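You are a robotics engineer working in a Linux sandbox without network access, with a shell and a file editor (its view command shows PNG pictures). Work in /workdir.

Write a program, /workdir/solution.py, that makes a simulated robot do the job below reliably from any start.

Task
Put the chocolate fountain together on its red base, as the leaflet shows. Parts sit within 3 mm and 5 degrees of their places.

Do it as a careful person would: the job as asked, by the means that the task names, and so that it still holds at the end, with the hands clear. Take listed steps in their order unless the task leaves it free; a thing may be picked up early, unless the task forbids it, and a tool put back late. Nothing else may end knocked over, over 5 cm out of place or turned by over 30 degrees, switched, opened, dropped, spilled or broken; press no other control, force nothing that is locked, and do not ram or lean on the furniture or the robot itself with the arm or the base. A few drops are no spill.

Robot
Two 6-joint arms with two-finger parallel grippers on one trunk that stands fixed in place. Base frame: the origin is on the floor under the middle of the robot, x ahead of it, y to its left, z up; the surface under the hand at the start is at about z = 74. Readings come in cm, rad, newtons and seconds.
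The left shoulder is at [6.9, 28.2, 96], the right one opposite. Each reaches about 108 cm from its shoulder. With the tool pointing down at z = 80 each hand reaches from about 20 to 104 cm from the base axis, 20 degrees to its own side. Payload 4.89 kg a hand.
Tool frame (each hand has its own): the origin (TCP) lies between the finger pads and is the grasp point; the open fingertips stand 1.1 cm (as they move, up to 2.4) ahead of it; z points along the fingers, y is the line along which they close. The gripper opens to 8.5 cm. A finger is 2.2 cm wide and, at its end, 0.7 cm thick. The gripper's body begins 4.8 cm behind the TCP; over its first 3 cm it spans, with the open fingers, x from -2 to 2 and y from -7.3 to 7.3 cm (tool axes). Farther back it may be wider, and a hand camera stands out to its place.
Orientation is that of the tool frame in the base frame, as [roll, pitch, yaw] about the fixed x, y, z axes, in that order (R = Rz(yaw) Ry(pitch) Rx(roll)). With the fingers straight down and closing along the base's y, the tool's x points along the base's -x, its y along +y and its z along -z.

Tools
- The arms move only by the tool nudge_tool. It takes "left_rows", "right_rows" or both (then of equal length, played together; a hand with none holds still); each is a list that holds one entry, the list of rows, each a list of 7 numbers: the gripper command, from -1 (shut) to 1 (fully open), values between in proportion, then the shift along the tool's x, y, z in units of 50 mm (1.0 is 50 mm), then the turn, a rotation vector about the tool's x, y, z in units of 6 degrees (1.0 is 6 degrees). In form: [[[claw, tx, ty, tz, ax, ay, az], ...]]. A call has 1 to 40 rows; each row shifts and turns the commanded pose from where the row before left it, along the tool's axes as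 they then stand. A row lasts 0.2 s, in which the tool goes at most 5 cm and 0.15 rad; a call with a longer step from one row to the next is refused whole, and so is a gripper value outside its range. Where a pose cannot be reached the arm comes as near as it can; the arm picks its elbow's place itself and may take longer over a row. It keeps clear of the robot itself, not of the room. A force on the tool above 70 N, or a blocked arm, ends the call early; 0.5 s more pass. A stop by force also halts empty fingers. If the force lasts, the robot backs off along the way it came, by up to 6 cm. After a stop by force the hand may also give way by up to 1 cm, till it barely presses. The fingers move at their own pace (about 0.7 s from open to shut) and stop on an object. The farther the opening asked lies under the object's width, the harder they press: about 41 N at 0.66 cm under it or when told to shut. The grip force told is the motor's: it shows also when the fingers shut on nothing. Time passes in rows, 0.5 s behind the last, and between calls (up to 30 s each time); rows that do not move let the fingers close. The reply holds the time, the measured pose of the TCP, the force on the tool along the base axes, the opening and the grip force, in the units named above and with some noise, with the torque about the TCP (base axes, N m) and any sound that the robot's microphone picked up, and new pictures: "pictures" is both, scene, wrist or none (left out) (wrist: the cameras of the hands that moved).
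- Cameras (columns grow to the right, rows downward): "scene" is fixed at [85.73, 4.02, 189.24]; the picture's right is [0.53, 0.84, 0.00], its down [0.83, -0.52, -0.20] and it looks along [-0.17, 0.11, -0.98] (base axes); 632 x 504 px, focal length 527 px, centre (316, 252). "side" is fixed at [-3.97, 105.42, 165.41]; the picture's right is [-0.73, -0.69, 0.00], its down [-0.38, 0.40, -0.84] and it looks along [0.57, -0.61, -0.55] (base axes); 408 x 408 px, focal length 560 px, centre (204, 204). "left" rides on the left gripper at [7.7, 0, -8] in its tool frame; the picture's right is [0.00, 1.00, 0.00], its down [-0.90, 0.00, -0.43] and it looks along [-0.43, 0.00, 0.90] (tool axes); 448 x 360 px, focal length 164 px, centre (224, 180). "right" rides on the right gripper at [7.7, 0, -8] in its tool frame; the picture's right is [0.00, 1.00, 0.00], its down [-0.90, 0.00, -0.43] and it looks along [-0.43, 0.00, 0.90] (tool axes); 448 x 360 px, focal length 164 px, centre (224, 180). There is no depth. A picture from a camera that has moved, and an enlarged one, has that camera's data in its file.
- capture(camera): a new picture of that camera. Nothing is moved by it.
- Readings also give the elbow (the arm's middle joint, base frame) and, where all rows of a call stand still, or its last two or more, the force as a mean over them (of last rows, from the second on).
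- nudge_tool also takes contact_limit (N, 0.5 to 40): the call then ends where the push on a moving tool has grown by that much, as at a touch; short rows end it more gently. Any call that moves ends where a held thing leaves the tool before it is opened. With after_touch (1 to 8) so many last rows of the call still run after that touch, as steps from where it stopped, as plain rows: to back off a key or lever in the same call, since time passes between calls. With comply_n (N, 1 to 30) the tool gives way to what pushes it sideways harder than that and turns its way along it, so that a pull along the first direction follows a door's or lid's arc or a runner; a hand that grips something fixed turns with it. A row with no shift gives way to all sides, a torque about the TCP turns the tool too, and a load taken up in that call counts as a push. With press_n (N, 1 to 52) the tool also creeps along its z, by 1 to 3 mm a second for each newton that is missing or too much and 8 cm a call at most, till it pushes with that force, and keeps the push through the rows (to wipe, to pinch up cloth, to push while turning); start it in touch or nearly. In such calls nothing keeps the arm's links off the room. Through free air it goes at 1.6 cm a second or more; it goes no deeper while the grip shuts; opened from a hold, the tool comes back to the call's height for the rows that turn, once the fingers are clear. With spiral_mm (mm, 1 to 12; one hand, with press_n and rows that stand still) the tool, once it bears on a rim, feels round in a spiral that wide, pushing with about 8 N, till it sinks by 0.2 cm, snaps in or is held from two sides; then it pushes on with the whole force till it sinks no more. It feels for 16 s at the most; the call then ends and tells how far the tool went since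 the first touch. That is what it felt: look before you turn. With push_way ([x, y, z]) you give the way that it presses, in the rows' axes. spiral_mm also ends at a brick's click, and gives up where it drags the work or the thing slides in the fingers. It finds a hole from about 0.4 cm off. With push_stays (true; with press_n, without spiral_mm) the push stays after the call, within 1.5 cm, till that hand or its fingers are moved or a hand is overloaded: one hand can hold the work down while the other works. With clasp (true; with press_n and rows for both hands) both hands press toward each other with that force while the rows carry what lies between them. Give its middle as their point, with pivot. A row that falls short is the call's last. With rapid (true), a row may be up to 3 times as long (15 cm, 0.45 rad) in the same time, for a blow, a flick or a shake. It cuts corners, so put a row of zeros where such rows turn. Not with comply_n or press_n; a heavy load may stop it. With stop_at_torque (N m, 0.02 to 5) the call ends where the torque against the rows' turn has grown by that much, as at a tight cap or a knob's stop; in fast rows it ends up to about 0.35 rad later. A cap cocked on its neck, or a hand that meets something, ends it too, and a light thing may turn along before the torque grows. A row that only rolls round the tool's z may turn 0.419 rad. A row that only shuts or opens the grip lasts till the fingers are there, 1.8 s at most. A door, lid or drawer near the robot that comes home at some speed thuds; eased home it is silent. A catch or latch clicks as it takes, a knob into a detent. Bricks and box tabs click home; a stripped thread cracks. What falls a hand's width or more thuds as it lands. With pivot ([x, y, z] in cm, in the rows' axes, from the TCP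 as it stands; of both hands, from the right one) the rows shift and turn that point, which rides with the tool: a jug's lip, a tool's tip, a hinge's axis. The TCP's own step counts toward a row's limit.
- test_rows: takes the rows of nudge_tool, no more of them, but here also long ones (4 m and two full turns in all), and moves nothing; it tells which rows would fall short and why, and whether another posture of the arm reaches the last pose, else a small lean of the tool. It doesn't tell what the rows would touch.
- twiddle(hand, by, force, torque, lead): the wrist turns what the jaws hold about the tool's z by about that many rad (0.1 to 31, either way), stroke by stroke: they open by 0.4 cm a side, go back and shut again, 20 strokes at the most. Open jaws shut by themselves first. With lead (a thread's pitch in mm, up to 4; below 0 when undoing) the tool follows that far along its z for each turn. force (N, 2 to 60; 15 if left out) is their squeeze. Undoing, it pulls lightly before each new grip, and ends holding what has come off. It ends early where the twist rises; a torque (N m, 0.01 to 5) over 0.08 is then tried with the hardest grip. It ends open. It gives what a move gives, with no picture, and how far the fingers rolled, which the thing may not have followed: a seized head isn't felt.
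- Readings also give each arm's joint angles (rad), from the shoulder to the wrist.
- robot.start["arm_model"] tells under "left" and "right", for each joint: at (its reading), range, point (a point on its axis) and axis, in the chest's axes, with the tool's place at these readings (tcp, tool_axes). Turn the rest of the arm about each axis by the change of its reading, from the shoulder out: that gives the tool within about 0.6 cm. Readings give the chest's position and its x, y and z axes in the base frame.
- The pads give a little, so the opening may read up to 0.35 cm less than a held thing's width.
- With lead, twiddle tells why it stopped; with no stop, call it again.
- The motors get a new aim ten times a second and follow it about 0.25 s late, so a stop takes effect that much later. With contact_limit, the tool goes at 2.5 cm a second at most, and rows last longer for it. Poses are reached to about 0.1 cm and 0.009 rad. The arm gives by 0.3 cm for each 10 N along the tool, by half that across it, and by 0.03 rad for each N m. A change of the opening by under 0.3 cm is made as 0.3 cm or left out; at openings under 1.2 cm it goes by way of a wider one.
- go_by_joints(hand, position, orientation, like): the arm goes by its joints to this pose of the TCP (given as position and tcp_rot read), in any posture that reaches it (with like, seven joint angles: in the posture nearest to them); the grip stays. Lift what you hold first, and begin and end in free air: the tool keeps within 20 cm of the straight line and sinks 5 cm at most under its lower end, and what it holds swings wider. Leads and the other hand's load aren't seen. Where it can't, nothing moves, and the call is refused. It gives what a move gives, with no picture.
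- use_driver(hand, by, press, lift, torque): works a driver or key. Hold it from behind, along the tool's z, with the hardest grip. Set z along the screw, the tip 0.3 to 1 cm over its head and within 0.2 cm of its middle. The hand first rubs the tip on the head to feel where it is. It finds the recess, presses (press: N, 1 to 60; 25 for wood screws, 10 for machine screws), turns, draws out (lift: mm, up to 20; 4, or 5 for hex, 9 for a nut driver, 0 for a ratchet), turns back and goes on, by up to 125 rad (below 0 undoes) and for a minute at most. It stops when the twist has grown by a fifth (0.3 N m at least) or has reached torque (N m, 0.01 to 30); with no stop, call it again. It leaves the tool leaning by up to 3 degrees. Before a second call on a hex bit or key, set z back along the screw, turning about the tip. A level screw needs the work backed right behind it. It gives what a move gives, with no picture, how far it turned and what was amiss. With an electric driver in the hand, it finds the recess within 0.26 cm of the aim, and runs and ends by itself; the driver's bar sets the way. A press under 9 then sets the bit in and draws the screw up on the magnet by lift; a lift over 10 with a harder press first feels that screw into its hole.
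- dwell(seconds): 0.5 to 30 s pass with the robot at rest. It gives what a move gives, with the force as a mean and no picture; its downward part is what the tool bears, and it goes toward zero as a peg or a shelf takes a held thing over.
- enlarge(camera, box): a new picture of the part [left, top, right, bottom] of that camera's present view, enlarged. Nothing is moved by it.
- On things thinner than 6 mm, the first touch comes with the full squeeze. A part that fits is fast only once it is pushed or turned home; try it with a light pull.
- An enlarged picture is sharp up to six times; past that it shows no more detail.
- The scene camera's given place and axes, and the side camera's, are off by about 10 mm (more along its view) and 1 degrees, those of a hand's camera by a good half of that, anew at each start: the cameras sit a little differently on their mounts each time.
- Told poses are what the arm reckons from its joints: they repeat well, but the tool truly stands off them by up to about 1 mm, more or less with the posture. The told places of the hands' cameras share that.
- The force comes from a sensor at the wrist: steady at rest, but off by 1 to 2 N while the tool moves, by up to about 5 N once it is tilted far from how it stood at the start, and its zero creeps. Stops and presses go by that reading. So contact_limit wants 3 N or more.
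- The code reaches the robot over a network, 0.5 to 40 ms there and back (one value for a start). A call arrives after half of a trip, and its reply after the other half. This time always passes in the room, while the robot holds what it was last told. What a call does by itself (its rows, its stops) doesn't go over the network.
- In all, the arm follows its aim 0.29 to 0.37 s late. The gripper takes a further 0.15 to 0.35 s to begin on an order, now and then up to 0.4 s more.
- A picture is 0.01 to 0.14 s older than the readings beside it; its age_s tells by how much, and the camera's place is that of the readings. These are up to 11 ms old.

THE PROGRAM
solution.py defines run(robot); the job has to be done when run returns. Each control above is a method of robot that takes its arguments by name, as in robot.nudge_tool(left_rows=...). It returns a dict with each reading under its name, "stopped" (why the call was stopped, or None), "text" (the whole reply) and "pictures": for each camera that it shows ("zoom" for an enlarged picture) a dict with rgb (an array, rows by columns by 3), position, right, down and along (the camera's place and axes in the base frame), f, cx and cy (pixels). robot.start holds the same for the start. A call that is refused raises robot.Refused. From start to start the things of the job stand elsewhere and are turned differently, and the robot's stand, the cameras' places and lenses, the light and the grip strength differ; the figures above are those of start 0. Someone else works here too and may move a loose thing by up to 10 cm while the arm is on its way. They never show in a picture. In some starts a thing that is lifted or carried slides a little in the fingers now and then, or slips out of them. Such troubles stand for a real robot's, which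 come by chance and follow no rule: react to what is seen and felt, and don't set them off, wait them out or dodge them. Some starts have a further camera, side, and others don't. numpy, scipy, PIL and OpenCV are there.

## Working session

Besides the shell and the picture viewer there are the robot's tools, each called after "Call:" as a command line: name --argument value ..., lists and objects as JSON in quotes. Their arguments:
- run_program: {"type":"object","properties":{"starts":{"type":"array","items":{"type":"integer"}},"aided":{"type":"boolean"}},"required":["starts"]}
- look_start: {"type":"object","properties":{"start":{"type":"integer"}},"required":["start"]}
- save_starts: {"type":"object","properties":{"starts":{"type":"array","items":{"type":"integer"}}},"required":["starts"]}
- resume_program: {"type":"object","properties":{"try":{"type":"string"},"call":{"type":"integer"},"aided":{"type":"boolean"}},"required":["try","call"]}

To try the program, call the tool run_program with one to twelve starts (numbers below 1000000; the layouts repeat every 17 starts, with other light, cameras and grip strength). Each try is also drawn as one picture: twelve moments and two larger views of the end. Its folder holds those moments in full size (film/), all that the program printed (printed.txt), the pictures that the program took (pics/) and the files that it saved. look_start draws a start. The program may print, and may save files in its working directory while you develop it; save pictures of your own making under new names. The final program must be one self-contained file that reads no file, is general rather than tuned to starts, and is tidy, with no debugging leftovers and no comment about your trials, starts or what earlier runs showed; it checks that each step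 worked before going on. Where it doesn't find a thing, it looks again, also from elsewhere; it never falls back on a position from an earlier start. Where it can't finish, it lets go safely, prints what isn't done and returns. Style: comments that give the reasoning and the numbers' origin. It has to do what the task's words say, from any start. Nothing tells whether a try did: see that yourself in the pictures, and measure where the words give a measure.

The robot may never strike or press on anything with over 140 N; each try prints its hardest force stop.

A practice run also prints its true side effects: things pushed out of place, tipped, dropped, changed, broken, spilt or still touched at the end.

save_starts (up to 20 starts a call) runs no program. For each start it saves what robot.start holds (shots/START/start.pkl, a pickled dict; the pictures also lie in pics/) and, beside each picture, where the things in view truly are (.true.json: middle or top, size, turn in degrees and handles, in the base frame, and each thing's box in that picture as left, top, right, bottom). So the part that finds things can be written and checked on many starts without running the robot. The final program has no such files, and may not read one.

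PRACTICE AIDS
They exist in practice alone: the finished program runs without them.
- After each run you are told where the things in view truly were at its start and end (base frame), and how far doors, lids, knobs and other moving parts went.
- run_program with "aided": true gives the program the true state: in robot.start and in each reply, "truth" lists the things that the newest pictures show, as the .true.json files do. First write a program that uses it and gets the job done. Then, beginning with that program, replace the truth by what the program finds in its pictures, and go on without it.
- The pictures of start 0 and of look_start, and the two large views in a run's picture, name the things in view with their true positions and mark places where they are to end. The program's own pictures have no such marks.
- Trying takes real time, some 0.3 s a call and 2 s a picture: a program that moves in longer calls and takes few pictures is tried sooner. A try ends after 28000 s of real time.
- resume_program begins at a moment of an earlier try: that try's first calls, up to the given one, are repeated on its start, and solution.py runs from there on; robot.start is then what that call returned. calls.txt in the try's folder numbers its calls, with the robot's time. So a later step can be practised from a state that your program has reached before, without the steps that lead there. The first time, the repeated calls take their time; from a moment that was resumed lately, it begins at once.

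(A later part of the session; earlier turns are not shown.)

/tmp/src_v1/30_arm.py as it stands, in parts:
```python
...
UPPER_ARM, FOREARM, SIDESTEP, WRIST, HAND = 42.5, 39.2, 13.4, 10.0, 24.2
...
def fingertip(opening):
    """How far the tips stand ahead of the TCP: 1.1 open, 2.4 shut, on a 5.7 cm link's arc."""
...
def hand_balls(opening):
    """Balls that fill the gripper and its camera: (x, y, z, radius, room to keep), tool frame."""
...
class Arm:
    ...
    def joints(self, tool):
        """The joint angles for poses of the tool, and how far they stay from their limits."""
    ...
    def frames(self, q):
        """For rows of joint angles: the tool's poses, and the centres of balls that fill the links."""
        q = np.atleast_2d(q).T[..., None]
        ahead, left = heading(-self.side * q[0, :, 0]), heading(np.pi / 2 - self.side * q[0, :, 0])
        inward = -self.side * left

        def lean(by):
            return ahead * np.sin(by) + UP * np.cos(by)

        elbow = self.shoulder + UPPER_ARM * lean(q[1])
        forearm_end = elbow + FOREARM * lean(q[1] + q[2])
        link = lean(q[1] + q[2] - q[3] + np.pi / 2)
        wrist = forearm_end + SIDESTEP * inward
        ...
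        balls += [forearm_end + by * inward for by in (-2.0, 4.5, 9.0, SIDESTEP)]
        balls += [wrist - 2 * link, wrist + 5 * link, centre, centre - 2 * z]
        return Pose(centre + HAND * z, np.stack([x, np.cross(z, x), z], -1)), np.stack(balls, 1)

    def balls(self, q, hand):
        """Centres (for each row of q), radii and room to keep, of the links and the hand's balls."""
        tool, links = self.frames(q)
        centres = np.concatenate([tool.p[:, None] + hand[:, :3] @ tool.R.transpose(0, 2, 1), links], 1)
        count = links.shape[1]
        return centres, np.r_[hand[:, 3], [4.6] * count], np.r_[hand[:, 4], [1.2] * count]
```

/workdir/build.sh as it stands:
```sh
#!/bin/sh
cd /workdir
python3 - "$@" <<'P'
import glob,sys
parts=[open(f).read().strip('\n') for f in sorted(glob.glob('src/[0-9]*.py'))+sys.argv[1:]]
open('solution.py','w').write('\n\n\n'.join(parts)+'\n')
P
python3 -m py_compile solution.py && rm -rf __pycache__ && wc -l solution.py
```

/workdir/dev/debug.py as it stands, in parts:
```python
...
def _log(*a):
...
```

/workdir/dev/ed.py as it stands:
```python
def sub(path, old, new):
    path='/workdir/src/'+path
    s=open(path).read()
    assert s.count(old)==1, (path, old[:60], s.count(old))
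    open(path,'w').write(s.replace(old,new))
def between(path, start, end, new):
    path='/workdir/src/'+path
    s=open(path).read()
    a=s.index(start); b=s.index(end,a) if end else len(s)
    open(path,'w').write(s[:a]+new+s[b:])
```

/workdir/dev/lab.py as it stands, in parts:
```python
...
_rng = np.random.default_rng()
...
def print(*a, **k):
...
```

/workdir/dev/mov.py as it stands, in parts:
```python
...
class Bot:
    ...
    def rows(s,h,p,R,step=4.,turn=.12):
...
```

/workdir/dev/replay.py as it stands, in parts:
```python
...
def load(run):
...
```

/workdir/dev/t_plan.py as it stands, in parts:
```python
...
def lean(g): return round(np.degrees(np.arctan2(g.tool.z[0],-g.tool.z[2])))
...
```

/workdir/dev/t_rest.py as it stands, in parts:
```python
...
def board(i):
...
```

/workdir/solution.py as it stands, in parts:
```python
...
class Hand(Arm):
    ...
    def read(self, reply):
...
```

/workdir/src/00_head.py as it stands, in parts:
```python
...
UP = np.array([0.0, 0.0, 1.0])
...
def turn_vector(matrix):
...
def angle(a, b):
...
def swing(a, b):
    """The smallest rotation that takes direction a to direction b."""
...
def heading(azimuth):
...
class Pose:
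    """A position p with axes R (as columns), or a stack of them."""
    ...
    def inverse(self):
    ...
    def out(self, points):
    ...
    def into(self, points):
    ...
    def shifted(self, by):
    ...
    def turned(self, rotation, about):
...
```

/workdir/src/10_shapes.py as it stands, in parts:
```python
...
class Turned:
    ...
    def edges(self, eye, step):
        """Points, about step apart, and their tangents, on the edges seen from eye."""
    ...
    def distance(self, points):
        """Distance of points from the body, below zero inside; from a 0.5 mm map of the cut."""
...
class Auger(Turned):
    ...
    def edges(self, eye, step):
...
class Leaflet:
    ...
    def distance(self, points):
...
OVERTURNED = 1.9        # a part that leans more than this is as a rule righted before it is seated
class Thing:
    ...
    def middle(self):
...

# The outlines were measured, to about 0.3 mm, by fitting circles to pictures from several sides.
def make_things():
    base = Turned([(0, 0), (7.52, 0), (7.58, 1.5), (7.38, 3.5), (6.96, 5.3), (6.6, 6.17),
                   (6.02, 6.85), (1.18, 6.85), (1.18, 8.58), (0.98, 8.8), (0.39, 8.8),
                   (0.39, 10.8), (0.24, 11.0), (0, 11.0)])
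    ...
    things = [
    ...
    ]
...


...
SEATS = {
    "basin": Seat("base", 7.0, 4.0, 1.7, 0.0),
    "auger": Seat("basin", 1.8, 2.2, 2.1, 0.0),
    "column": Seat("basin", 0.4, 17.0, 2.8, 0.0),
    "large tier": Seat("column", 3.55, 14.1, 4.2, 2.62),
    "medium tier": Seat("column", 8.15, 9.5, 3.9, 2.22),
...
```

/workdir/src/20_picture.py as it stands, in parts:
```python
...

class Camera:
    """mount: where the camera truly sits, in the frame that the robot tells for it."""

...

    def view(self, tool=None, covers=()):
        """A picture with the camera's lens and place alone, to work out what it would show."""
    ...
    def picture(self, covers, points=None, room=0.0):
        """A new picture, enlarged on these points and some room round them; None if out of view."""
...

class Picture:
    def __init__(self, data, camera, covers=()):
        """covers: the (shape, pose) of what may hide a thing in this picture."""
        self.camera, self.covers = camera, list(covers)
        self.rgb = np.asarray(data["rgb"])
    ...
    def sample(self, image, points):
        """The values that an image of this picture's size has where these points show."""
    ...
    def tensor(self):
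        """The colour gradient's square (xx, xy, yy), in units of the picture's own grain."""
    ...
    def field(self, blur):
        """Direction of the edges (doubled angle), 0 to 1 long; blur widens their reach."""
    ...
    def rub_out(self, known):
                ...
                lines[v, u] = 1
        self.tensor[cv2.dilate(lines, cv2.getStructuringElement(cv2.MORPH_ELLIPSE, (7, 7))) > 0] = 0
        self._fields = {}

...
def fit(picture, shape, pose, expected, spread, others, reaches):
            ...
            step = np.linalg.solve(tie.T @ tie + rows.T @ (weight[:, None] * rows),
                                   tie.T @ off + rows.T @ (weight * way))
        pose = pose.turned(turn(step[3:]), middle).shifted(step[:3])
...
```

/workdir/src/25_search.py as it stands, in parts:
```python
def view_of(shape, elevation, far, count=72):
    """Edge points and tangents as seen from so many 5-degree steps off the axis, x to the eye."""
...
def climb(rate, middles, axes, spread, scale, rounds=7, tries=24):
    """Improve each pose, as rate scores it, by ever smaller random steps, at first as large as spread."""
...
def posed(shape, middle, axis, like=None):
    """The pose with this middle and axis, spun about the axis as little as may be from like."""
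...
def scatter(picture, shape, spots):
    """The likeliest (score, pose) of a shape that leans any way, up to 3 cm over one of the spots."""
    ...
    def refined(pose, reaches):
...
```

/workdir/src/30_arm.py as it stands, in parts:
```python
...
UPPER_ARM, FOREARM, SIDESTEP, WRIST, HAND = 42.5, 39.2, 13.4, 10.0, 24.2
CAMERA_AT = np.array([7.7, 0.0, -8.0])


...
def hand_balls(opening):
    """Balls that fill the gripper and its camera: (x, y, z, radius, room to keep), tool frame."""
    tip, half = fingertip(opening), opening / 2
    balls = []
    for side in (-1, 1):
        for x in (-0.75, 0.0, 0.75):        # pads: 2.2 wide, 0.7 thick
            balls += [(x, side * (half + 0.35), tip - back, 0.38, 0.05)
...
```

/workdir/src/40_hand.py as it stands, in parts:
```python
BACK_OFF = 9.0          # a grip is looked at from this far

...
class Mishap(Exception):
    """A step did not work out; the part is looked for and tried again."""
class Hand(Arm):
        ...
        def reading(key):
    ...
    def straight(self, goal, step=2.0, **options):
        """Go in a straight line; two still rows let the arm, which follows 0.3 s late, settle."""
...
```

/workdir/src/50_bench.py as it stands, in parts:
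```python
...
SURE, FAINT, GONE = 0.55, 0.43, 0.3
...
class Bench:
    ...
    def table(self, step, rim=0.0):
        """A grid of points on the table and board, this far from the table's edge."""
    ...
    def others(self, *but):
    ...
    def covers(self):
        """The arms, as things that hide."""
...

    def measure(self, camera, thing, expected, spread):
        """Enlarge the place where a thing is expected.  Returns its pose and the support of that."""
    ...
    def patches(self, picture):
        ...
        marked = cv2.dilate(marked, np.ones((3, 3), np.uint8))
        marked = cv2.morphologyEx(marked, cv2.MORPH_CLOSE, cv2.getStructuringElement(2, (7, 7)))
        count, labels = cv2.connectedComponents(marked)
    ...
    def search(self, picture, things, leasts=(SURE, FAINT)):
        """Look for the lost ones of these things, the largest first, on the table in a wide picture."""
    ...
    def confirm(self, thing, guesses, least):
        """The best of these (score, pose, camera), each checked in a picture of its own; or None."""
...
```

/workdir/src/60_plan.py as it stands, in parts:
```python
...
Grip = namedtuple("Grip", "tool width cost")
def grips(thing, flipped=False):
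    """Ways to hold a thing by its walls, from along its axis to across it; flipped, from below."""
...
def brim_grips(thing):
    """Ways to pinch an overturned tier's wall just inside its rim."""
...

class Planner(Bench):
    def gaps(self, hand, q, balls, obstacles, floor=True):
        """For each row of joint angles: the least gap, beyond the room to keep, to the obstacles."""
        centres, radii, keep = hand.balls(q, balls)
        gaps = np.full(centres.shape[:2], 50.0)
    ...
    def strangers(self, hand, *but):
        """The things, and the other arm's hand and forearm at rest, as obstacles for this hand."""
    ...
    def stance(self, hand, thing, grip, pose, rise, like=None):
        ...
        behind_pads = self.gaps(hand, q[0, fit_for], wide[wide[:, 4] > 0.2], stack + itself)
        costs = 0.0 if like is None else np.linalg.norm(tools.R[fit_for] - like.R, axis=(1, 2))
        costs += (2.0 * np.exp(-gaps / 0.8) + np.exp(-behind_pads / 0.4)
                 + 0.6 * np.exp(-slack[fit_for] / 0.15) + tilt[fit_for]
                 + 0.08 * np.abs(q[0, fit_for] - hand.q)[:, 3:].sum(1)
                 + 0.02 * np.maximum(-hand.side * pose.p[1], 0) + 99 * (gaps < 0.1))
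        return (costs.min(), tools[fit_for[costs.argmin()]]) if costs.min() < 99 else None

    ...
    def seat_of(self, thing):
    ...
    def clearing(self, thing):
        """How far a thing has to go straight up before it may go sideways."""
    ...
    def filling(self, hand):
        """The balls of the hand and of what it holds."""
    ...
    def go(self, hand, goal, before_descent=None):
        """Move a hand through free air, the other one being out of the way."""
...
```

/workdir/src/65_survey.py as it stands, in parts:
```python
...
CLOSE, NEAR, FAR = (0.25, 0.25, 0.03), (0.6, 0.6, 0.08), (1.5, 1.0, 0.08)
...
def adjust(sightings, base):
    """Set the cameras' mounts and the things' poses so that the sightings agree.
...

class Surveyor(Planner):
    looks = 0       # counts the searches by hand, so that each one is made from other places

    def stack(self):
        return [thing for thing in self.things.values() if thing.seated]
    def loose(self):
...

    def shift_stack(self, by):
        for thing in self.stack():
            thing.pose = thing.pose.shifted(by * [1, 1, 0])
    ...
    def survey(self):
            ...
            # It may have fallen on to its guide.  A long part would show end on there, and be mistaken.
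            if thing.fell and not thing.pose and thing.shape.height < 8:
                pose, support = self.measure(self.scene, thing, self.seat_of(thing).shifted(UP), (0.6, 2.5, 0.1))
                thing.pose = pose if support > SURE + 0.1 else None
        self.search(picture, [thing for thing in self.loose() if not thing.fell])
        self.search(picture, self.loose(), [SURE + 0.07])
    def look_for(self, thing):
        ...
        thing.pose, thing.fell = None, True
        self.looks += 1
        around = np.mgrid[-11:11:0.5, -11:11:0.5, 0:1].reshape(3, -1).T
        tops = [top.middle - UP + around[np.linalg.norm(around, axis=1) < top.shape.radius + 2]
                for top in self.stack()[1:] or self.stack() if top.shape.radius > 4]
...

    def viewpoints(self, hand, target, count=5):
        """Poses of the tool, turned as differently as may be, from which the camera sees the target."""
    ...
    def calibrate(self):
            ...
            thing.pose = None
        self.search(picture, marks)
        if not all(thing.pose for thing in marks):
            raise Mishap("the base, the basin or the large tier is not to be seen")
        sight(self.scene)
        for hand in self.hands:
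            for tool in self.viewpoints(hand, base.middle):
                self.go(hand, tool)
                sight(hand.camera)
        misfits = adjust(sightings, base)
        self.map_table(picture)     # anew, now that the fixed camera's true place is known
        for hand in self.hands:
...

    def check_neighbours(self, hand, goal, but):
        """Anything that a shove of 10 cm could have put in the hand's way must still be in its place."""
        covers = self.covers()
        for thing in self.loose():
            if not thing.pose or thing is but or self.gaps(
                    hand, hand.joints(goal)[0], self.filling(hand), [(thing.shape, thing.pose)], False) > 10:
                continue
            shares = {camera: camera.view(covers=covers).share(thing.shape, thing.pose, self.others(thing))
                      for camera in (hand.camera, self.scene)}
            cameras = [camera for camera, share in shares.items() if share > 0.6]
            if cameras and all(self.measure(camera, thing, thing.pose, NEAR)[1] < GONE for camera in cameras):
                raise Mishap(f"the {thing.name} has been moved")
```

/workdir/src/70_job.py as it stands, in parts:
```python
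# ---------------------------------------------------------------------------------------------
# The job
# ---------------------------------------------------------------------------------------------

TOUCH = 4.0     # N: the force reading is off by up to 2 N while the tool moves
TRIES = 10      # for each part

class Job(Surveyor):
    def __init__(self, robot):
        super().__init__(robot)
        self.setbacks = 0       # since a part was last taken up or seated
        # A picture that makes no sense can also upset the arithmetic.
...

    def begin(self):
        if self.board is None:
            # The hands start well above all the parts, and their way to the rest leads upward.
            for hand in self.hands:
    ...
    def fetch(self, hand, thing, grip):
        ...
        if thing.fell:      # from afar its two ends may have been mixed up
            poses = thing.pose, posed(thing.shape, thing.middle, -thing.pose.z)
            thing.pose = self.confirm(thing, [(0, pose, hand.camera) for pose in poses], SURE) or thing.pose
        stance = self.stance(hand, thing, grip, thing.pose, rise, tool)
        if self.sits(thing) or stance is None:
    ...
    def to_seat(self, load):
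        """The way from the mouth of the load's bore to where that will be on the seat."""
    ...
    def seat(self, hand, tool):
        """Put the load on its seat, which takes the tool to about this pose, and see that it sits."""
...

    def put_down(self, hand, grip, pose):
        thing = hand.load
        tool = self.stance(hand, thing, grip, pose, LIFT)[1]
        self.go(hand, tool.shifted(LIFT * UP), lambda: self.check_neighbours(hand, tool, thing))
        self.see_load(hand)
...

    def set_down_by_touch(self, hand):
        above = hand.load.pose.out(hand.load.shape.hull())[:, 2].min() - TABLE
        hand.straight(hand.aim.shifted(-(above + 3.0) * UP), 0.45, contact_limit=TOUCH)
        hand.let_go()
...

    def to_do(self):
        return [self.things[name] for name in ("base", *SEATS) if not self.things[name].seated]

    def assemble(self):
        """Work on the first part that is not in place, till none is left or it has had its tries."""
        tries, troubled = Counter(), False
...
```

```bash
cd /workdir/dev; cp -r ../src /workdir/dev/src_016; python3 - <<'P'
from ed import *
sub('30_arm.py','''        balls += [wrist - 2 * link, wrist + 5 * link, centre, centre - 2 * z]
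''','''        balls += [wrist - 2 * link, wrist + 5 * link, centre, centre - 2 * z]
        # The upper arm runs on the inner side of the forearm.
        balls += [elbow + by * inward for by in (2.0, 9.0, 16.0)]
        balls += [elbow + SIDESTEP * inward - back * lean(q[1]) for back in (7.0, 14.0, 21.0, 28.0, 35.0)]
''')
sub('30_arm.py','''        count = links.shape[1]
        return centres, np.r_[hand[:, 3], [4.6] * count], np.r_[hand[:, 4], [1.2] * count]
''','''        # The forearm and wrist are about 9 cm thick, the upper arm 12.
        return centres, np.r_[hand[:, 3], [4.6] * 17, [6.0] * 8], np.r_[hand[:, 4], [1.2] * 25]
''')
sub('65_survey.py','''            if thing.fell and not thing.pose and thing.shape.height < 8:
                pose, support = self.measure(self.scene, thing, self.seat_of(thing).shifted(UP), (0.6, 2.5, 0.1))
                thing.pose = pose if support > SURE + 0.1 else None
''','''            if thing is self.to_do()[0] and thing.fell and not thing.pose and thing.shape.height < 8:
                over_seat = self.seat_of(thing).shifted(UP)
                pose, support = self.measure(self.scene, thing, over_seat, (0.6, 2.5, 0.1))
                thing.pose = pose if support > SURE + 0.1 else None
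''')
sub('65_survey.py','''    def shift_stack(self, by):
''','''    def to_do(self):
        return [self.things[name] for name in ("base", *SEATS) if not self.things[name].seated]

    def shift_stack(self, by):
''')
sub('70_job.py','''    def to_do(self):
        return [self.things[name] for name in ("base", *SEATS) if not self.things[name].seated]

''','')
sub('65_survey.py','''        self.search(picture, marks)
        if not all(thing.pose for thing in marks):
''','''        self.search(picture, marks)
        for hand in self.hands:         # what the fixed camera has missed, the hands look for
            for tool in self.viewpoints(hand, self.board.out([0, 15 * hand.side, 0]), 3):
                if not all(thing.pose for thing in marks):
                    self.go(hand, tool)
                    self.search(hand.camera.picture(self.covers()), marks)
        if not all(thing.pose for thing in marks):
''')
sub('65_survey.py','''            for tool in self.viewpoints(hand, base.middle):
''','''            for tool in self.viewpoints(hand, base.middle, 5 + self.looks):
''')
sub('65_survey.py','''        misfits = adjust(sightings, base)
''','''        self.looks += 1
        misfits = adjust(sightings, base)
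''')
sub('65_survey.py','def viewpoints(self, hand, target, count=5):','def viewpoints(self, hand, target, count):')
P
cat t_plan.py | head -50; cat t_survey.py
```

```text
from fake import *
def setup(i):
    f=Fake(i);b=Planner(f);tr=truth(i)
    for h in b.hands: h.pose=h.aim=f.tool[h.name]=h.rest;h.q=h.joints(h.rest)[0]
    p=b.scene.picture(b.covers());b.board=find_board(p);L=b.things['leaflet']
    L.pose=find_leaflet(p,L.shape,b.colours(p)[1],b.board)
    fn=f'survey{i}.pkl'
    if not os.path.exists(fn):
        b.search(p,[b.things[n] for n in BY_SIZE]);pickle.dump({n:b.things[n].pose.z for n in BY_SIZE},open(fn,'wb'))
    ax=pickle.load(open(fn,'rb'))
    for n in BY_SIZE: b.things[n].pose=posed(b.things[n].shape,np.array(tr[n]['centre']),ax[n] if tr[n]['tilt']>3 else UP)
    b.things['stand'].pose=b.things['auger'].pose.shifted(-.6*UP);b.things['base'].seated=True
    return f,b
def lean(g): return round(np.degrees(np.arctan2(g.tool.z[0],-g.tool.z[2])))
if __name__=='__main__':
  for i in map(int,sys.argv[1:] or range(17)):
    f,b=setup(i);out=f'{i}';t=time.time()
    for n in SEATS:
        T=b.things[n]
        try:
            while not T.seated:
                h,g,stop=b.plan(T)
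                c,tool=b.stance(h,T,g,T.pose,LIFT);b.go(h,backed_off(tool));h.set_opening(gape(g));h.straight(tool)
                h.load,h.held=T,h.pose.inverse()@T.pose;h.set_opening(g.width);h.straight(tool.shifted(LIFT*UP))
                goal,rise=(stop,LIFT) if stop else (b.seat_of(T),SEATS[n].free+2)
                c2,tool=b.stance(h,T,g,goal,rise);W=h.frames(np.array(b.route(h,tool.shifted(rise*UP))))[0].p;out+=' '+'>'.join(f'{w[2]:.0f}' for w in W)*(n in('column','large tier'));b.go(h,tool.shifted(rise*UP));h.straight(tool)
                h.load=None;h.set_opening(gape(g));h.straight(backed_off(tool));T.seated=not stop
                out+=(n=='column')*f" |{n[:3]} {h.name[0]}{lean(g)}/{g.width/2:.1f} {c:.1f} {c2:.1f}"+(f" via {T.middle.round(0)}{T.pose.z.round(1)}" if stop else '')
        except Mishap as e:
            out+=f' |{n} FAIL {e}';h.load=None;T.pose=b.seat_of(T);T.seated=True
    print(out,f'{f.rows*.2:.0f}s cpu {time.time()-t:.0f}',flush=True)
from fake import *
ims=[];log=[]
_m=Bench.measure
def m(self,cam,thing,exp,spread):
    r=_m(self,cam,thing,exp,spread);log.append((thing.name,r[0].out(thing.shape.middle),angle(r[0].z,UP),r[1]));return r
Bench.measure=m
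for i in map(int,sys.argv[1:] or range(17)):
    f=Fake(i);b=Bench(f);tr=truth(i);tr['stand']={'centre':np.array(tr['auger']['centre'])-[0,0,7.1],'tilt':0}
    for h in b.hands: h.q=h.joints(h.rest)[0]
    p=b.scene.picture(b.covers());b.board=find_board(p);L=b.things['leaflet'];t=time.time()
    L.pose=find_leaflet(p,L.shape,b.colours(p)[1],b.board)
    out=f"{i} leaf {(L.pose.p-tr['leaflet']['centre'])[:2].round(0) if 'leaflet' in tr else b.board.into(L.pose.p)[:2].round(0)} {turn_vector(L.pose.R)[2]:.2f}"
    log.clear();b.search(p,[b.things[n] for n in BY_SIZE])
    for n in BY_SIZE:
        T=b.things[n]
        out+=f" |{n[:3]}"
        for _,mid,a,s in [l for l in log if l[0][:len(n)]==n]:
            ok=np.linalg.norm((mid-tr[n]['centre'])[:2])<4.5 and abs(np.degrees(a)-tr[n]['tilt'])<15
            out+=f" {'' if ok else 'x'}{s*100:.0f}"
        if T.pose is None or np.linalg.norm(T.middle-tr[n]['centre'])>4.5: out+=' MISS'
    print(out,round(time.time()-t),f.n,flush=True)
    im=draw(p,b.others(L),spacing=4)
    cv2.polylines(im,[p.project(L.pose.out(L.shape.face(np.array([-1,1,1,-1]),np.array([0,0,1,1])))).astype(np.int32)],True,(255,0,0));ims.append(im)
sheet(ims,'../pics/a.png',5,(400,320),sys.argv[1:] or list(range(17)))
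```

```bash
cd /workdir; awk 'length>104 {print FILENAME":"FNR": "$0}' src/*.py; python3 -m pyflakes --version 2>/dev/null; python3 -m pycodestyle --version 2>/dev/null; ./build.sh; python3 - <<'P'
import ast
t=ast.parse(open('/workdir/solution.py').read())
names=[]
for n in ast.walk(t):
    if isinstance(n,(ast.FunctionDef,ast.ClassDef)) and not ast.get_docstring(n) and n.end_lineno-n.lineno>5: names.append(n.name)
print(names)
src=open('/workdir/solution.py').read()
import re
for n in ast.walk(t):
    if isinstance(n,(ast.FunctionDef,ast.ClassDef)) and len(re.findall(r'\b'+n.name+r'\b',src))<2: print('unused',n.name)
for n in t.body:
    if isinstance(n,ast.Assign):
        for x in ast.walk(n.targets[0]):
            if isinstance(x,ast.Name) and len(re.findall(r'\b'+x.id+r'\b',src))<2: print('unused',x.id)
P
```

```text
src/20_picture.py:133:         return len(self.edges(shape, pose, others, 2.0)[0]) / max(len(whole.edges(shape, pose, (), 2.0)[0]), 1)
src/20_picture.py:165:         shares = np.linalg.solve((normals.T * weights) @ normals + 1e-6 * np.eye(2), (normals.T * met) @ normals)
src/20_picture.py:197:         off = np.r_[expected.out(shape.middle) - middle, turn_vector(swing(pose.z, expected.z))] / spread
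src/25_search.py:6:         points, tangents = shape.edges(shape.middle + far * np.array([np.sin(off), 0, np.cos(off)]), 0.3)
src/25_search.py:32:         scores.append(-((field[v.astype(int), u.astype(int)] * way).real / (np.abs(way) + 1e-9)).mean(1))
src/25_search.py:51:     """Improve each pose, as rate scores it, by ever smaller random steps, at first as large as spread."""
src/25_search.py:83:     """The likeliest few (score, pose) near any of these middles and axes, which lie about spread apart."""
src/25_search.py:87:     middles, axes, scores = climb(partial(match, picture, shape), middles[best], axes[best], spread, scale)
src/25_search.py:149:     results += [refined(pose.shifted(share * sight), (3, 2, 2, 2)) for share in (-0.016, -0.008, 0, 0.008, 0.016)]
src/30_arm.py:114:         balls += [elbow + SIDESTEP * inward - back * lean(q[1]) for back in (7.0, 14.0, 21.0, 28.0, 35.0)]
src/40_hand.py:31:         self.pose = Pose(reading("position"), Rotation.from_euler("xyz", reading("tcp_rot")).as_matrix())
src/50_bench.py:50:         """What could bear the thing: its gap to the nearest other one, and its height over the board."""
src/50_bench.py:75:             # A ring shows its lean well, a long part does not.  Across the board's edge it may have any.
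src/50_bench.py:133:             patches = [(close_up, spots[picture.sample(free, spots) > 0]) for close_up, spots in patches]
src/50_bench.py:159:             support *= min(1.0, 2 * camera.view(covers=self.covers()).share(thing.shape, pose, self.others(thing)))
src/60_plan.py:30:             height = max((low + high) / 2, low + 0.25 + past * abs(np.cos(lean)) + 1.1 * abs(np.sin(lean)))
src/60_plan.py:49:         yield Grip(Pose(thing.shape.middle + (past - fingertip(height)) * axes[:, 2], axes), height, 1 - past)
src/60_plan.py:90:         # The fingers should close about level, lest the thing lie on one of them; on a brim they cannot.
src/60_plan.py:121:             # Held far from its middle, a lying part swings down between the pads; not so the light auger.
src/60_plan.py:123:             stance = (lever < 5.0 or thing.name == "auger") and self.stance(hand, thing, grip, pose, rise)
src/60_plan.py:141:         leans = thing.righting if thing.overturned else [lean for lean in thing.rests if lean < OVERTURNED]
src/60_plan.py:145:         room = np.min([other.distance(pose.into(spots + 2 * UP)) for other, pose in self.others(thing)], 0)
src/60_plan.py:150:         merit = np.minimum(room, 16) - 0.25 * np.hypot(spots[:, 0] - 62, spots[:, 1] - 0.5 * thing.middle[1])
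src/60_plan.py:167:             choices += product(self.hands, brim_grips(thing) if "tier" in thing.name else grips(thing, True))
src/60_plan.py:218:             q, slack = hand.joints(Pose(pose.p + rise * UP + asides, np.tile(pose.R, (len(asides), 1, 1))))
src/60_plan.py:225:         ways += [[first, up, (up + down) / 2 - [0, 0.3, 0, 0, 0, 0], down, last] for up, down in zip(ups, downs)]
src/65_survey.py:34:             rows.append(np.r_[np.cross(sight, off) / across, sight @ off / along, (due.z - seen.z) / lean])
src/65_survey.py:146:                     guesses += [(*guess, hand.camera) for guess in scatter(close_up, thing.shape, spots)]
src/65_survey.py:227:         """Anything that a shove of 10 cm could have put in the hand's way must still be in its place."""
src/65_survey.py:231:                     hand, hand.joints(goal)[0], self.filling(hand), [(thing.shape, thing.pose)], False) > 10:
src/65_survey.py:233:             shares = {camera: camera.view(covers=covers).share(thing.shape, thing.pose, self.others(thing))
src/65_survey.py:236:             if cameras and all(self.measure(camera, thing, thing.pose, NEAR)[1] < GONE for camera in cameras):
src/70_job.py:35:             thing.pose = self.confirm(thing, [(0, pose, hand.camera) for pose in poses], SURE) or thing.pose
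src/70_job.py:65:             # It may have slid between the pads, swung about the line that joins them, or nestled to them.
src/70_job.py:90:         fingers, balls, obstacles = hand_balls(hand.opening), self.filling(hand), self.strangers(hand, load)
src/70_job.py:98:             return view.share(guide.shape, guide.pose, self.others(load, guide) + [(load.shape, tool @ hand.held)])
src/70_job.py:114:         return hand.straight(hand.aim.shifted(self.to_seat(hand.load) + aside + height * UP), step, **options)
src/70_job.py:117:         """Look at the load and its guide, and bring it plumb over that, at this height over its seat."""
src/70_job.py:127:                 plumb = hand.aim.turned(swing(load.pose.z, UP), load.pose.out(SEATS[load.name].mouth * UP))
src/70_job.py:137:         rings = [far * heading(np.arange(count) * 2 * np.pi / count) for far, count in ((0.1, 6), (0.2, 10))]
src/70_job.py:182:         if np.linalg.norm(off[:2]) < 0.35 and abs(off[2]) < 0.5 and angle(thing.pose.z, UP) < np.radians(4):
src/70_job.py:183:             thing.pose, thing.seated, self.setbacks = self.seat_of(thing).shifted(off * [1, 1, 0]), True, 0
src/70_job.py:192:         exact = posed(thing.shape, pose.out(thing.shape.middle), pose.z, thing.pose) @ hand.held.inverse()
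src/70_job.py:206:         """Opened, the lower finger still bears a pinched brim: slope it by 45 degrees and draw it out low."""
src/70_job.py:233:                 stance = self.stance(hand, thing, grip, self.seat_of(thing), SEATS[thing.name].free + 2.0)
src/70_job.py:244:                 hand.straight(hand.aim.shifted(self.clearing(hand.load) * UP), 0.5, contact_limit=3 * TOUCH)
1921 solution.py
['make_things', 'Picture', 'Planner', 'Surveyor', 'Job', 'run', '__init__', '__init__', 'edges', 'hides', '__init__', '__init__', 'read', 'misfits', 'all_misfits', 'begin', 'put_down', 'share']
unused __matmul__
unused __getitem__
unused CAMERA_AT
```

```bash
cd /workdir/dev; python3 - <<'P'
from ed import *
# ---- 10
sub('10_shapes.py','''# The outlines were measured, to about 0.3 mm, by fitting circles to pictures from several sides.
def make_things():
''','''def make_things():
    """The outlines were measured, to about 0.3 mm, by fitting circles to pictures from several sides."""
''')
# ---- 20
sub('20_picture.py','''class Picture:
    def __init__''','''class Picture:
    """One picture with its camera's place: projects points, and finds edges near a model's."""

    def __init__''')
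sub('20_picture.py','''        return len(self.edges(shape, pose, others, 2.0)[0]) / max(len(whole.edges(shape, pose, (), 2.0)[0]), 1)
''','''        shown, every = self.edges(shape, pose, others, 2.0)[0], whole.edges(shape, pose, (), 2.0)[0]
        return len(shown) / max(len(every), 1)
''')
sub('20_picture.py','''        shares = np.linalg.solve((normals.T * weights) @ normals + 1e-6 * np.eye(2), (normals.T * met) @ normals)
''','''        shares = np.linalg.solve((normals.T * weights) @ normals + 1e-6 * np.eye(2),
                                 (normals.T * met) @ normals)
''')
sub('20_picture.py','''        off = np.r_[expected.out(shape.middle) - middle, turn_vector(swing(pose.z, expected.z))] / spread
''','''        off = np.r_[expected.out(shape.middle) - middle, turn_vector(swing(pose.z, expected.z))]
''')
sub('20_picture.py','tie.T @ off + rows.T','tie.T @ (off / spread) + rows.T')
# ---- 25
sub('25_search.py','''def view_of(''','''# ---------------------------------------------------------------------------------------------
# Searching a picture
# ---------------------------------------------------------------------------------------------

def view_of(''')
sub('25_search.py','''        points, tangents = shape.edges(shape.middle + far * np.array([np.sin(off), 0, np.cos(off)]), 0.3)
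''','''        eye = shape.middle + far * np.array([np.sin(off), 0, np.cos(off)])
        points, tangents = shape.edges(eye, 0.3)
''')
sub('25_search.py','''        scores.append(-((field[v.astype(int), u.astype(int)] * way).real / (np.abs(way) + 1e-9)).mean(1))
''','''        along = -(field[v.astype(int), u.astype(int)] * way).real / (np.abs(way) + 1e-9)
        scores.append(along.mean(1))
''')
sub('25_search.py','"""Improve each pose, as rate scores it, by ever smaller random steps, at first as large as spread."""',
 '"""Improve each pose, as rate scores it, by random steps that shrink from the size of spread."""')
sub('25_search.py','"""The likeliest few (score, pose) near any of these middles and axes, which lie about spread apart."""',
 '"""The likeliest few (score, pose) near these middles and axes, which lie about spread apart."""')
sub('25_search.py','''    middles, axes, scores = climb(partial(match, picture, shape), middles[best], axes[best], spread, scale)
''','''    rate = partial(match, picture, shape)
    middles, axes, scores = climb(rate, middles[best], axes[best], spread, scale)
''')
sub('25_search.py','''    results += [refined(pose.shifted(share * sight), (3, 2, 2, 2)) for share in (-0.016, -0.008, 0, 0.008, 0.016)]
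''','''    results += [refined(pose.shifted(share * sight), (3, 2, 2, 2))
                for share in (-0.016, -0.008, 0, 0.008, 0.016)]
''')
# ---- 30
sub('30_arm.py','CAMERA_AT = np.array([7.7, 0.0, -8.0])\n','')
sub('30_arm.py','''        balls += [elbow + SIDESTEP * inward - back * lean(q[1]) for back in (7.0, 14.0, 21.0, 28.0, 35.0)]
''','''        balls += [elbow + SIDESTEP * inward - back * lean(q[1]) for back in (7, 14, 21, 28, 35)]
''')
sub('30_arm.py','''    """Balls that fill the gripper and its camera: (x, y, z, radius, room to keep), tool frame."""
''','''    """Balls that fill the gripper and its camera: (x, y, z, radius, room to keep), tool frame.

    The sizes are the task's, and behind the palm as the pictures show them.
    """
''')
# ---- 40
sub('40_hand.py','''BACK_OFF = 9.0 ''','''# ---------------------------------------------------------------------------------------------
# Moving a hand
# ---------------------------------------------------------------------------------------------

BACK_OFF = 9.0 ''')
sub('40_hand.py','''        self.pose = Pose(reading("position"), Rotation.from_euler("xyz", reading("tcp_rot")).as_matrix())
''','''        axes = Rotation.from_euler("xyz", reading("tcp_rot")).as_matrix()
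        self.pose = Pose(reading("position"), axes)
''')
# ---- 50
sub('50_bench.py','"""What could bear the thing: its gap to the nearest other one, and its height over the board."""',
 '"""What could bear the thing: its gap to the nearest other, and its height over the board."""')
sub('50_bench.py',"# A ring shows its lean well, a long part does not.  Across the board's edge it may have any.",
 "# A long part shows its lean badly; only across the board's edge can it have an odd one.")
sub('50_bench.py','''            patches = [(close_up, spots[picture.sample(free, spots) > 0]) for close_up, spots in patches]
''','''            patches = [(close_up, spots[picture.sample(free, spots) > 0])
                       for close_up, spots in patches]
''')
sub('50_bench.py','''            support *= min(1.0, 2 * camera.view(covers=self.covers()).share(thing.shape, pose, self.others(thing)))
''','''            support *= min(1.0, 2 * self.in_view(camera, thing, pose))
''')
sub('50_bench.py','''    def measure(self, camera''','''    def in_view(self, camera, thing, pose):
        """The share of the thing, at this pose, that the camera can see now."""
        return camera.view(covers=self.covers()).share(thing.shape, pose, self.others(thing))

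    def measure(self, camera''')
sub('50_bench.py','cv2.getStructuringElement(2, (7, 7)))','DISC)')
sub('20_picture.py','''        self.tensor[cv2.dilate(lines, cv2.getStructuringElement(cv2.MORPH_ELLIPSE, (7, 7))) > 0] = 0
''','''        self.tensor[cv2.dilate(lines, DISC) > 0] = 0
''')
sub('20_picture.py','''class Camera:
''','''DISC = cv2.getStructuringElement(cv2.MORPH_ELLIPSE, (7, 7))


class Camera:
''')
# ---- 60
sub('60_plan.py','''            height = max((low + high) / 2, low + 0.25 + past * abs(np.cos(lean)) + 1.1 * abs(np.sin(lean)))
''','''            corner = past * abs(np.cos(lean)) + 1.1 * abs(np.sin(lean))
            height = max((low + high) / 2, low + 0.25 + corner)
''')
sub('60_plan.py','''        yield Grip(Pose(thing.shape.middle + (past - fingertip(height)) * axes[:, 2], axes), height, 1 - past)
''','''        place = thing.shape.middle + (past - fingertip(height)) * axes[:, 2]
        yield Grip(Pose(place, axes), height, 1 - past)
''')
sub('60_plan.py','''class Planner(Bench):
''','''class Planner(Bench):
    """Chooses hands, grips and ways that keep clear of the things and of the joints' limits."""

''')
sub('60_plan.py',"# The fingers should close about level, lest the thing lie on one of them; on a brim they cannot.",
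 "# Except on a brim the fingers should close about level, lest the thing lie on one of them.")
sub('60_plan.py','''        costs = 0.0 if like is None else np.linalg.norm(tools.R[fit_for] - like.R, axis=(1, 2))
        costs += (2.0 * np.exp(-gaps / 0.8) + np.exp(-behind_pads / 0.4)
                 + 0.6 * np.exp(-slack[fit_for] / 0.15) + tilt[fit_for]
                 + 0.08 * np.abs(q[0, fit_for] - hand.q)[:, 3:].sum(1)
                 + 0.02 * np.maximum(-hand.side * pose.p[1], 0) + 99 * (gaps < 0.1))
''','''        # Room counts most; then come the joints' limits, a short turn of the wrist, and the near hand.
        costs = 0.0 if like is None else np.linalg.norm(tools.R[fit_for] - like.R, axis=(1, 2))
        costs += (99 * (gaps < 0.1) + 2.0 * np.exp(-gaps / 0.8) + np.exp(-behind_pads / 0.4)
                  + tilt[fit_for] + 0.6 * np.exp(-slack[fit_for] / 0.15)
                  + 0.08 * np.abs(q[0, fit_for] - hand.q)[:, 3:].sum(1)
                  + 0.02 * np.maximum(-hand.side * pose.p[1], 0))
''')
sub('60_plan.py','''            # Held far from its middle, a lying part swings down between the pads; not so the light auger.
            lever = abs(grip.tool.p[2] - thing.shape.middle[2]) * np.sin(angle(pose.z, UP))
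            stance = (lever < 5.0 or thing.name == "auger") and self.stance(hand, thing, grip, pose, rise)
''','''            # Held far from its middle, a lying part swings down between the pads; the auger is light.
            lever = abs(grip.tool.p[2] - thing.shape.middle[2]) * np.sin(angle(pose.z, UP))
            steady = lever < 5.0 or thing.name == "auger"
            stance = steady and self.stance(hand, thing, grip, pose, rise)
''')
sub('60_plan.py','''        leans = thing.righting if thing.overturned else [lean for lean in thing.rests if lean < OVERTURNED]
''','''        leans = thing.righting if thing.overturned else [x for x in thing.rests if x < OVERTURNED]
''')
sub('60_plan.py','''        room = np.min([other.distance(pose.into(spots + 2 * UP)) for other, pose in self.others(thing)], 0)
''','''        room = np.min([other.distance(pose.into(spots + 2 * UP))
                       for other, pose in self.others(thing)], 0)
''')
sub('60_plan.py','''        merit = np.minimum(room, 16) - 0.25 * np.hypot(spots[:, 0] - 62, spots[:, 1] - 0.5 * thing.middle[1])
''','''        handy = [62, 0.5 * thing.middle[1]]     # in the middle of the arms' reach
        merit = np.minimum(room, 16) - 0.25 * np.linalg.norm(spots[:, :2] - handy, axis=1)
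''')
sub('60_plan.py','''            choices += product(self.hands, brim_grips(thing) if "tier" in thing.name else grips(thing, True))
''','''            from_below = brim_grips(thing) if "tier" in thing.name else grips(thing, flipped=True)
            choices += product(self.hands, from_below)
''')
sub('60_plan.py','''            q, slack = hand.joints(Pose(pose.p + rise * UP + asides, np.tile(pose.R, (len(asides), 1, 1))))
''','''            q, slack = hand.joints(Pose(pose.p + rise * UP + asides, [pose.R] * len(asides)))
''')
sub('60_plan.py','''        ways += [[first, up, (up + down) / 2 - [0, 0.3, 0, 0, 0, 0], down, last] for up, down in zip(ups, downs)]
''','''        arch = np.array([0, -0.3, 0, 0, 0, 0])      # the shoulder lifts the way's middle
        ways += [[first, up, (up + down) / 2 + arch, down, last] for up, down in zip(ups, downs)]
''')
# ---- 65
sub('65_survey.py','''            rows.append(np.r_[np.cross(sight, off) / across, sight @ off / along, (due.z - seen.z) / lean])
''','''            rows.append(np.r_[np.cross(sight, off) / across, sight @ off / along,
                              (due.z - seen.z) / lean])
''')
sub('65_survey.py','''class Surveyor(Planner):
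''','''class Surveyor(Planner):
    """Moves the arms so that the cameras can find the things, and calibrates the cameras."""

''')
sub('65_survey.py','''                    guesses += [(*guess, hand.camera) for guess in scatter(close_up, thing.shape, spots)]
''','''                    guesses += [(score, pose, hand.camera)
                                for score, pose in scatter(close_up, thing.shape, spots)]
''')
between('65_survey.py','    def check_neighbours',None,'''    def check_neighbours(self, hand, goal, but):
        """Whatever a shove of 10 cm could have put in the hand's way must still be in its place."""
        q, balls = hand.joints(goal)[0], self.filling(hand)
        for thing in self.loose():
            if not thing.pose or thing is but:
                continue
            near = self.gaps(hand, q, balls, [(thing.shape, thing.pose)], False) <= 10
            supports = [self.measure(camera, thing, thing.pose, NEAR)[1]
                        for camera in (hand.camera, self.scene)
                        if near and self.in_view(camera, thing, thing.pose) > 0.6]
            if supports and max(supports) < GONE:
                raise Mishap(f"the {thing.name} has been moved")
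''')
# ---- 70
sub('70_job.py','''class Job(Surveyor):
''','''class Job(Surveyor):
    """Fetches and seats one part after another; a step that fails raises a Mishap."""

''')
sub('70_job.py','''    def begin(self):
''','''    def begin(self):
        """Get to know the cameras and the table.  The base stays where it stands."""
''')
sub('70_job.py','''            poses = thing.pose, posed(thing.shape, thing.middle, -thing.pose.z)
            thing.pose = self.confirm(thing, [(0, pose, hand.camera) for pose in poses], SURE) or thing.pose
''','''            both = [(0, pose, hand.camera)
                    for pose in (thing.pose, posed(thing.shape, thing.middle, -thing.pose.z))]
            thing.pose = self.confirm(thing, both, SURE) or thing.pose
''')
sub('70_job.py',"# It may have slid between the pads, swung about the line that joins them, or nestled to them.",
 "# It may have slid between the pads, nestled to them, or swung about the line between them.")
sub('70_job.py','''        fingers, balls, obstacles = hand_balls(hand.opening), self.filling(hand), self.strangers(hand, load)
''','''        fingers, balls = hand_balls(hand.opening), self.filling(hand)
        obstacles = self.strangers(hand, load)
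''')
sub('70_job.py','''            return view.share(guide.shape, guide.pose, self.others(load, guide) + [(load.shape, tool @ hand.held)])
''','''            others = self.others(load, guide) + [(load.shape, tool @ hand.held)]
            return view.share(guide.shape, guide.pose, others)
''')
sub('70_job.py','''        return hand.straight(hand.aim.shifted(self.to_seat(hand.load) + aside + height * UP), step, **options)
''','''        goal = hand.aim.shifted(self.to_seat(hand.load) + aside + height * UP)
        return hand.straight(goal, step, **options)
''')
sub('70_job.py','"""Look at the load and its guide, and bring it plumb over that, at this height over its seat."""',
 '"""Look at the load and its guide, and bring it plumb, to this height over its seat."""')
sub('70_job.py','''                plumb = hand.aim.turned(swing(load.pose.z, UP), load.pose.out(SEATS[load.name].mouth * UP))
''','''                mouth = load.pose.out(SEATS[load.name].mouth * UP)
                plumb = hand.aim.turned(swing(load.pose.z, UP), mouth)
''')
sub('70_job.py','''        rings = [far * heading(np.arange(count) * 2 * np.pi / count) for far, count in ((0.1, 6), (0.2, 10))]
''','''        # Tries about 1 mm apart, which is the play.
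        rings = [far * heading(np.arange(count) * 2 * np.pi / count)
                 for far, count in ((0.1, 6), (0.2, 10))]
''')
sub('70_job.py','''        if np.linalg.norm(off[:2]) < 0.35 and abs(off[2]) < 0.5 and angle(thing.pose.z, UP) < np.radians(4):
            thing.pose, thing.seated, self.setbacks = self.seat_of(thing).shifted(off * [1, 1, 0]), True, 0
''','''        plumb = angle(thing.pose.z, UP) < np.radians(4)
        if plumb and np.linalg.norm(off[:2]) < 0.35 and abs(off[2]) < 0.5:
            thing.pose = self.seat_of(thing).shifted(off * [1, 1, 0])
            thing.seated, self.setbacks = True, 0
''')
sub('70_job.py','''    def put_down(self, hand, grip, pose):
        thing = hand.load
''','''    def put_down(self, hand, grip, pose):
        """Set the load down at a stopover, from where a better grip can take it."""
        thing = hand.load
''')
sub('70_job.py','''        exact = posed(thing.shape, pose.out(thing.shape.middle), pose.z, thing.pose) @ hand.held.inverse()
''','''        resting = posed(thing.shape, pose.out(thing.shape.middle), pose.z, thing.pose)
        exact = resting @ hand.held.inverse()
''')
sub('70_job.py','"""Opened, the lower finger still bears a pinched brim: slope it by 45 degrees and draw it out low."""',
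 '"""Opened, the lower finger still bears a brim: slope it by 45 degrees and draw it out low."""')
sub('70_job.py','''                stance = self.stance(hand, thing, grip, self.seat_of(thing), SEATS[thing.name].free + 2.0)
''','''                rise = SEATS[thing.name].free + 2.0
                stance = self.stance(hand, thing, grip, self.seat_of(thing), rise)
''')
sub('70_job.py','''                hand.straight(hand.aim.shifted(self.clearing(hand.load) * UP), 0.5, contact_limit=3 * TOUCH)
''','''                clear = hand.aim.shifted(self.clearing(hand.load) * UP)
                hand.straight(clear, 0.5, contact_limit=3 * TOUCH)
''')
sub('70_job.py','''    def set_down_by_touch(self, hand):
''','''    def set_down_by_touch(self, hand):
        """Lower the load till something bears it, so that it never falls from the opening fingers."""
''')
P
cd ..; awk 'length>104 {print FILENAME":"FNR": "$0}' src/*.py; cd dev; (python3 t_plan.py 0 2 3 5 > /tmp/p1.txt &  python3 t_plan.py 11 14 15 7 > /tmp/p2.txt & python3 t_survey.py 0 2 9 > /tmp/p3.txt; wait); cat /tmp/p[123].txt; nproc
```

```text
src/10_shapes.py:207:     """The outlines were measured, to about 0.3 mm, by fitting circles to pictures from several sides."""
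0   97>99>119>119 |col r20/1.5 0.1 0.4 85>87>117>107>107    148s cpu 62
2   82>86>110>110 |col r50/2.1 0.2 0.3 85>87>116>107>107    151s cpu 48
3   82>86>110>110 |col r-60/2.1 0.4 0.6 85>87>115>107>107    154s cpu 40
5   82>86>86>83 |col r-100/2.1 0.2 0.1 via [ 66. -11.  77.][ 0.9 -0.5 -0.1] 83>86>110>110 |col r-50/2.1 0.2 0.4 85>87>116>107>107    164s cpu 60
11   82>86>83>83 |col r-110/2.1 0.4 0.1 via [63. -6. 77.][ 1.  -0.  -0.1] 83>86>115>110>110 |col r-60/2.1 0.2 0.5 85>87>116>107>107    168s cpu 90
14   82>86>110>110 |col r-50/2.1 0.3 0.5 85>87>116>107>107    155s cpu 42
15   82>86>86>83 |col r-100/2.1 0.2 0.1 via [64. -9. 77.][ 0.9  0.5 -0.1] 83>86>115>110>110 |col r-60/2.1 0.2 0.4 85>87>116>107>107    168s cpu 61
7   97>99>119>119 |col r20/1.5 0.1 0.3 85>100>116>107    147s cpu 35
0 leaf [26. 30.] -0.01 |bas 84 |bas 71 |lar 83 |med 77 |sma 99 |col 95 |cro 89 |aug 80 29 16
2 leaf [3. 1.] -0.02 |bas 90 |bas 87 |lar 100 |med 93 |sma 98 |col 69 |cro 93 |aug 82 26 18
9 leaf [29. 24.] -0.02 |bas 89 |bas 86 |lar 99 |med 99 |sma 94 |col 88 |cro 95 |aug 81 24 15
2
```

```bash
cd /workdir; sed -i 's/"""The outlines were measured, to about 0.3 mm, by fitting circles to pictures from several sides."""/"""The outlines are measured, to about 0.3 mm, from circles fitted in views from several sides."""/' src/10_shapes.py
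cat >> dev/lab.py <<'P'


_search = Job.search
_blinded = []


def _lab_search(self, picture, things, *a):
    r = _search(self, picture, things, *a)
    if not _blinded:
        _blinded.append(1)
        for thing in things:
            if _rng.uniform() < .5:
                _log("LAB blind", thing.name, thing.middle)
                thing.pose = None
    return r


Job.search = _lab_search
P
./build.sh dev/debug.py dev/lab.py
```

```text
2270 solution.py
```

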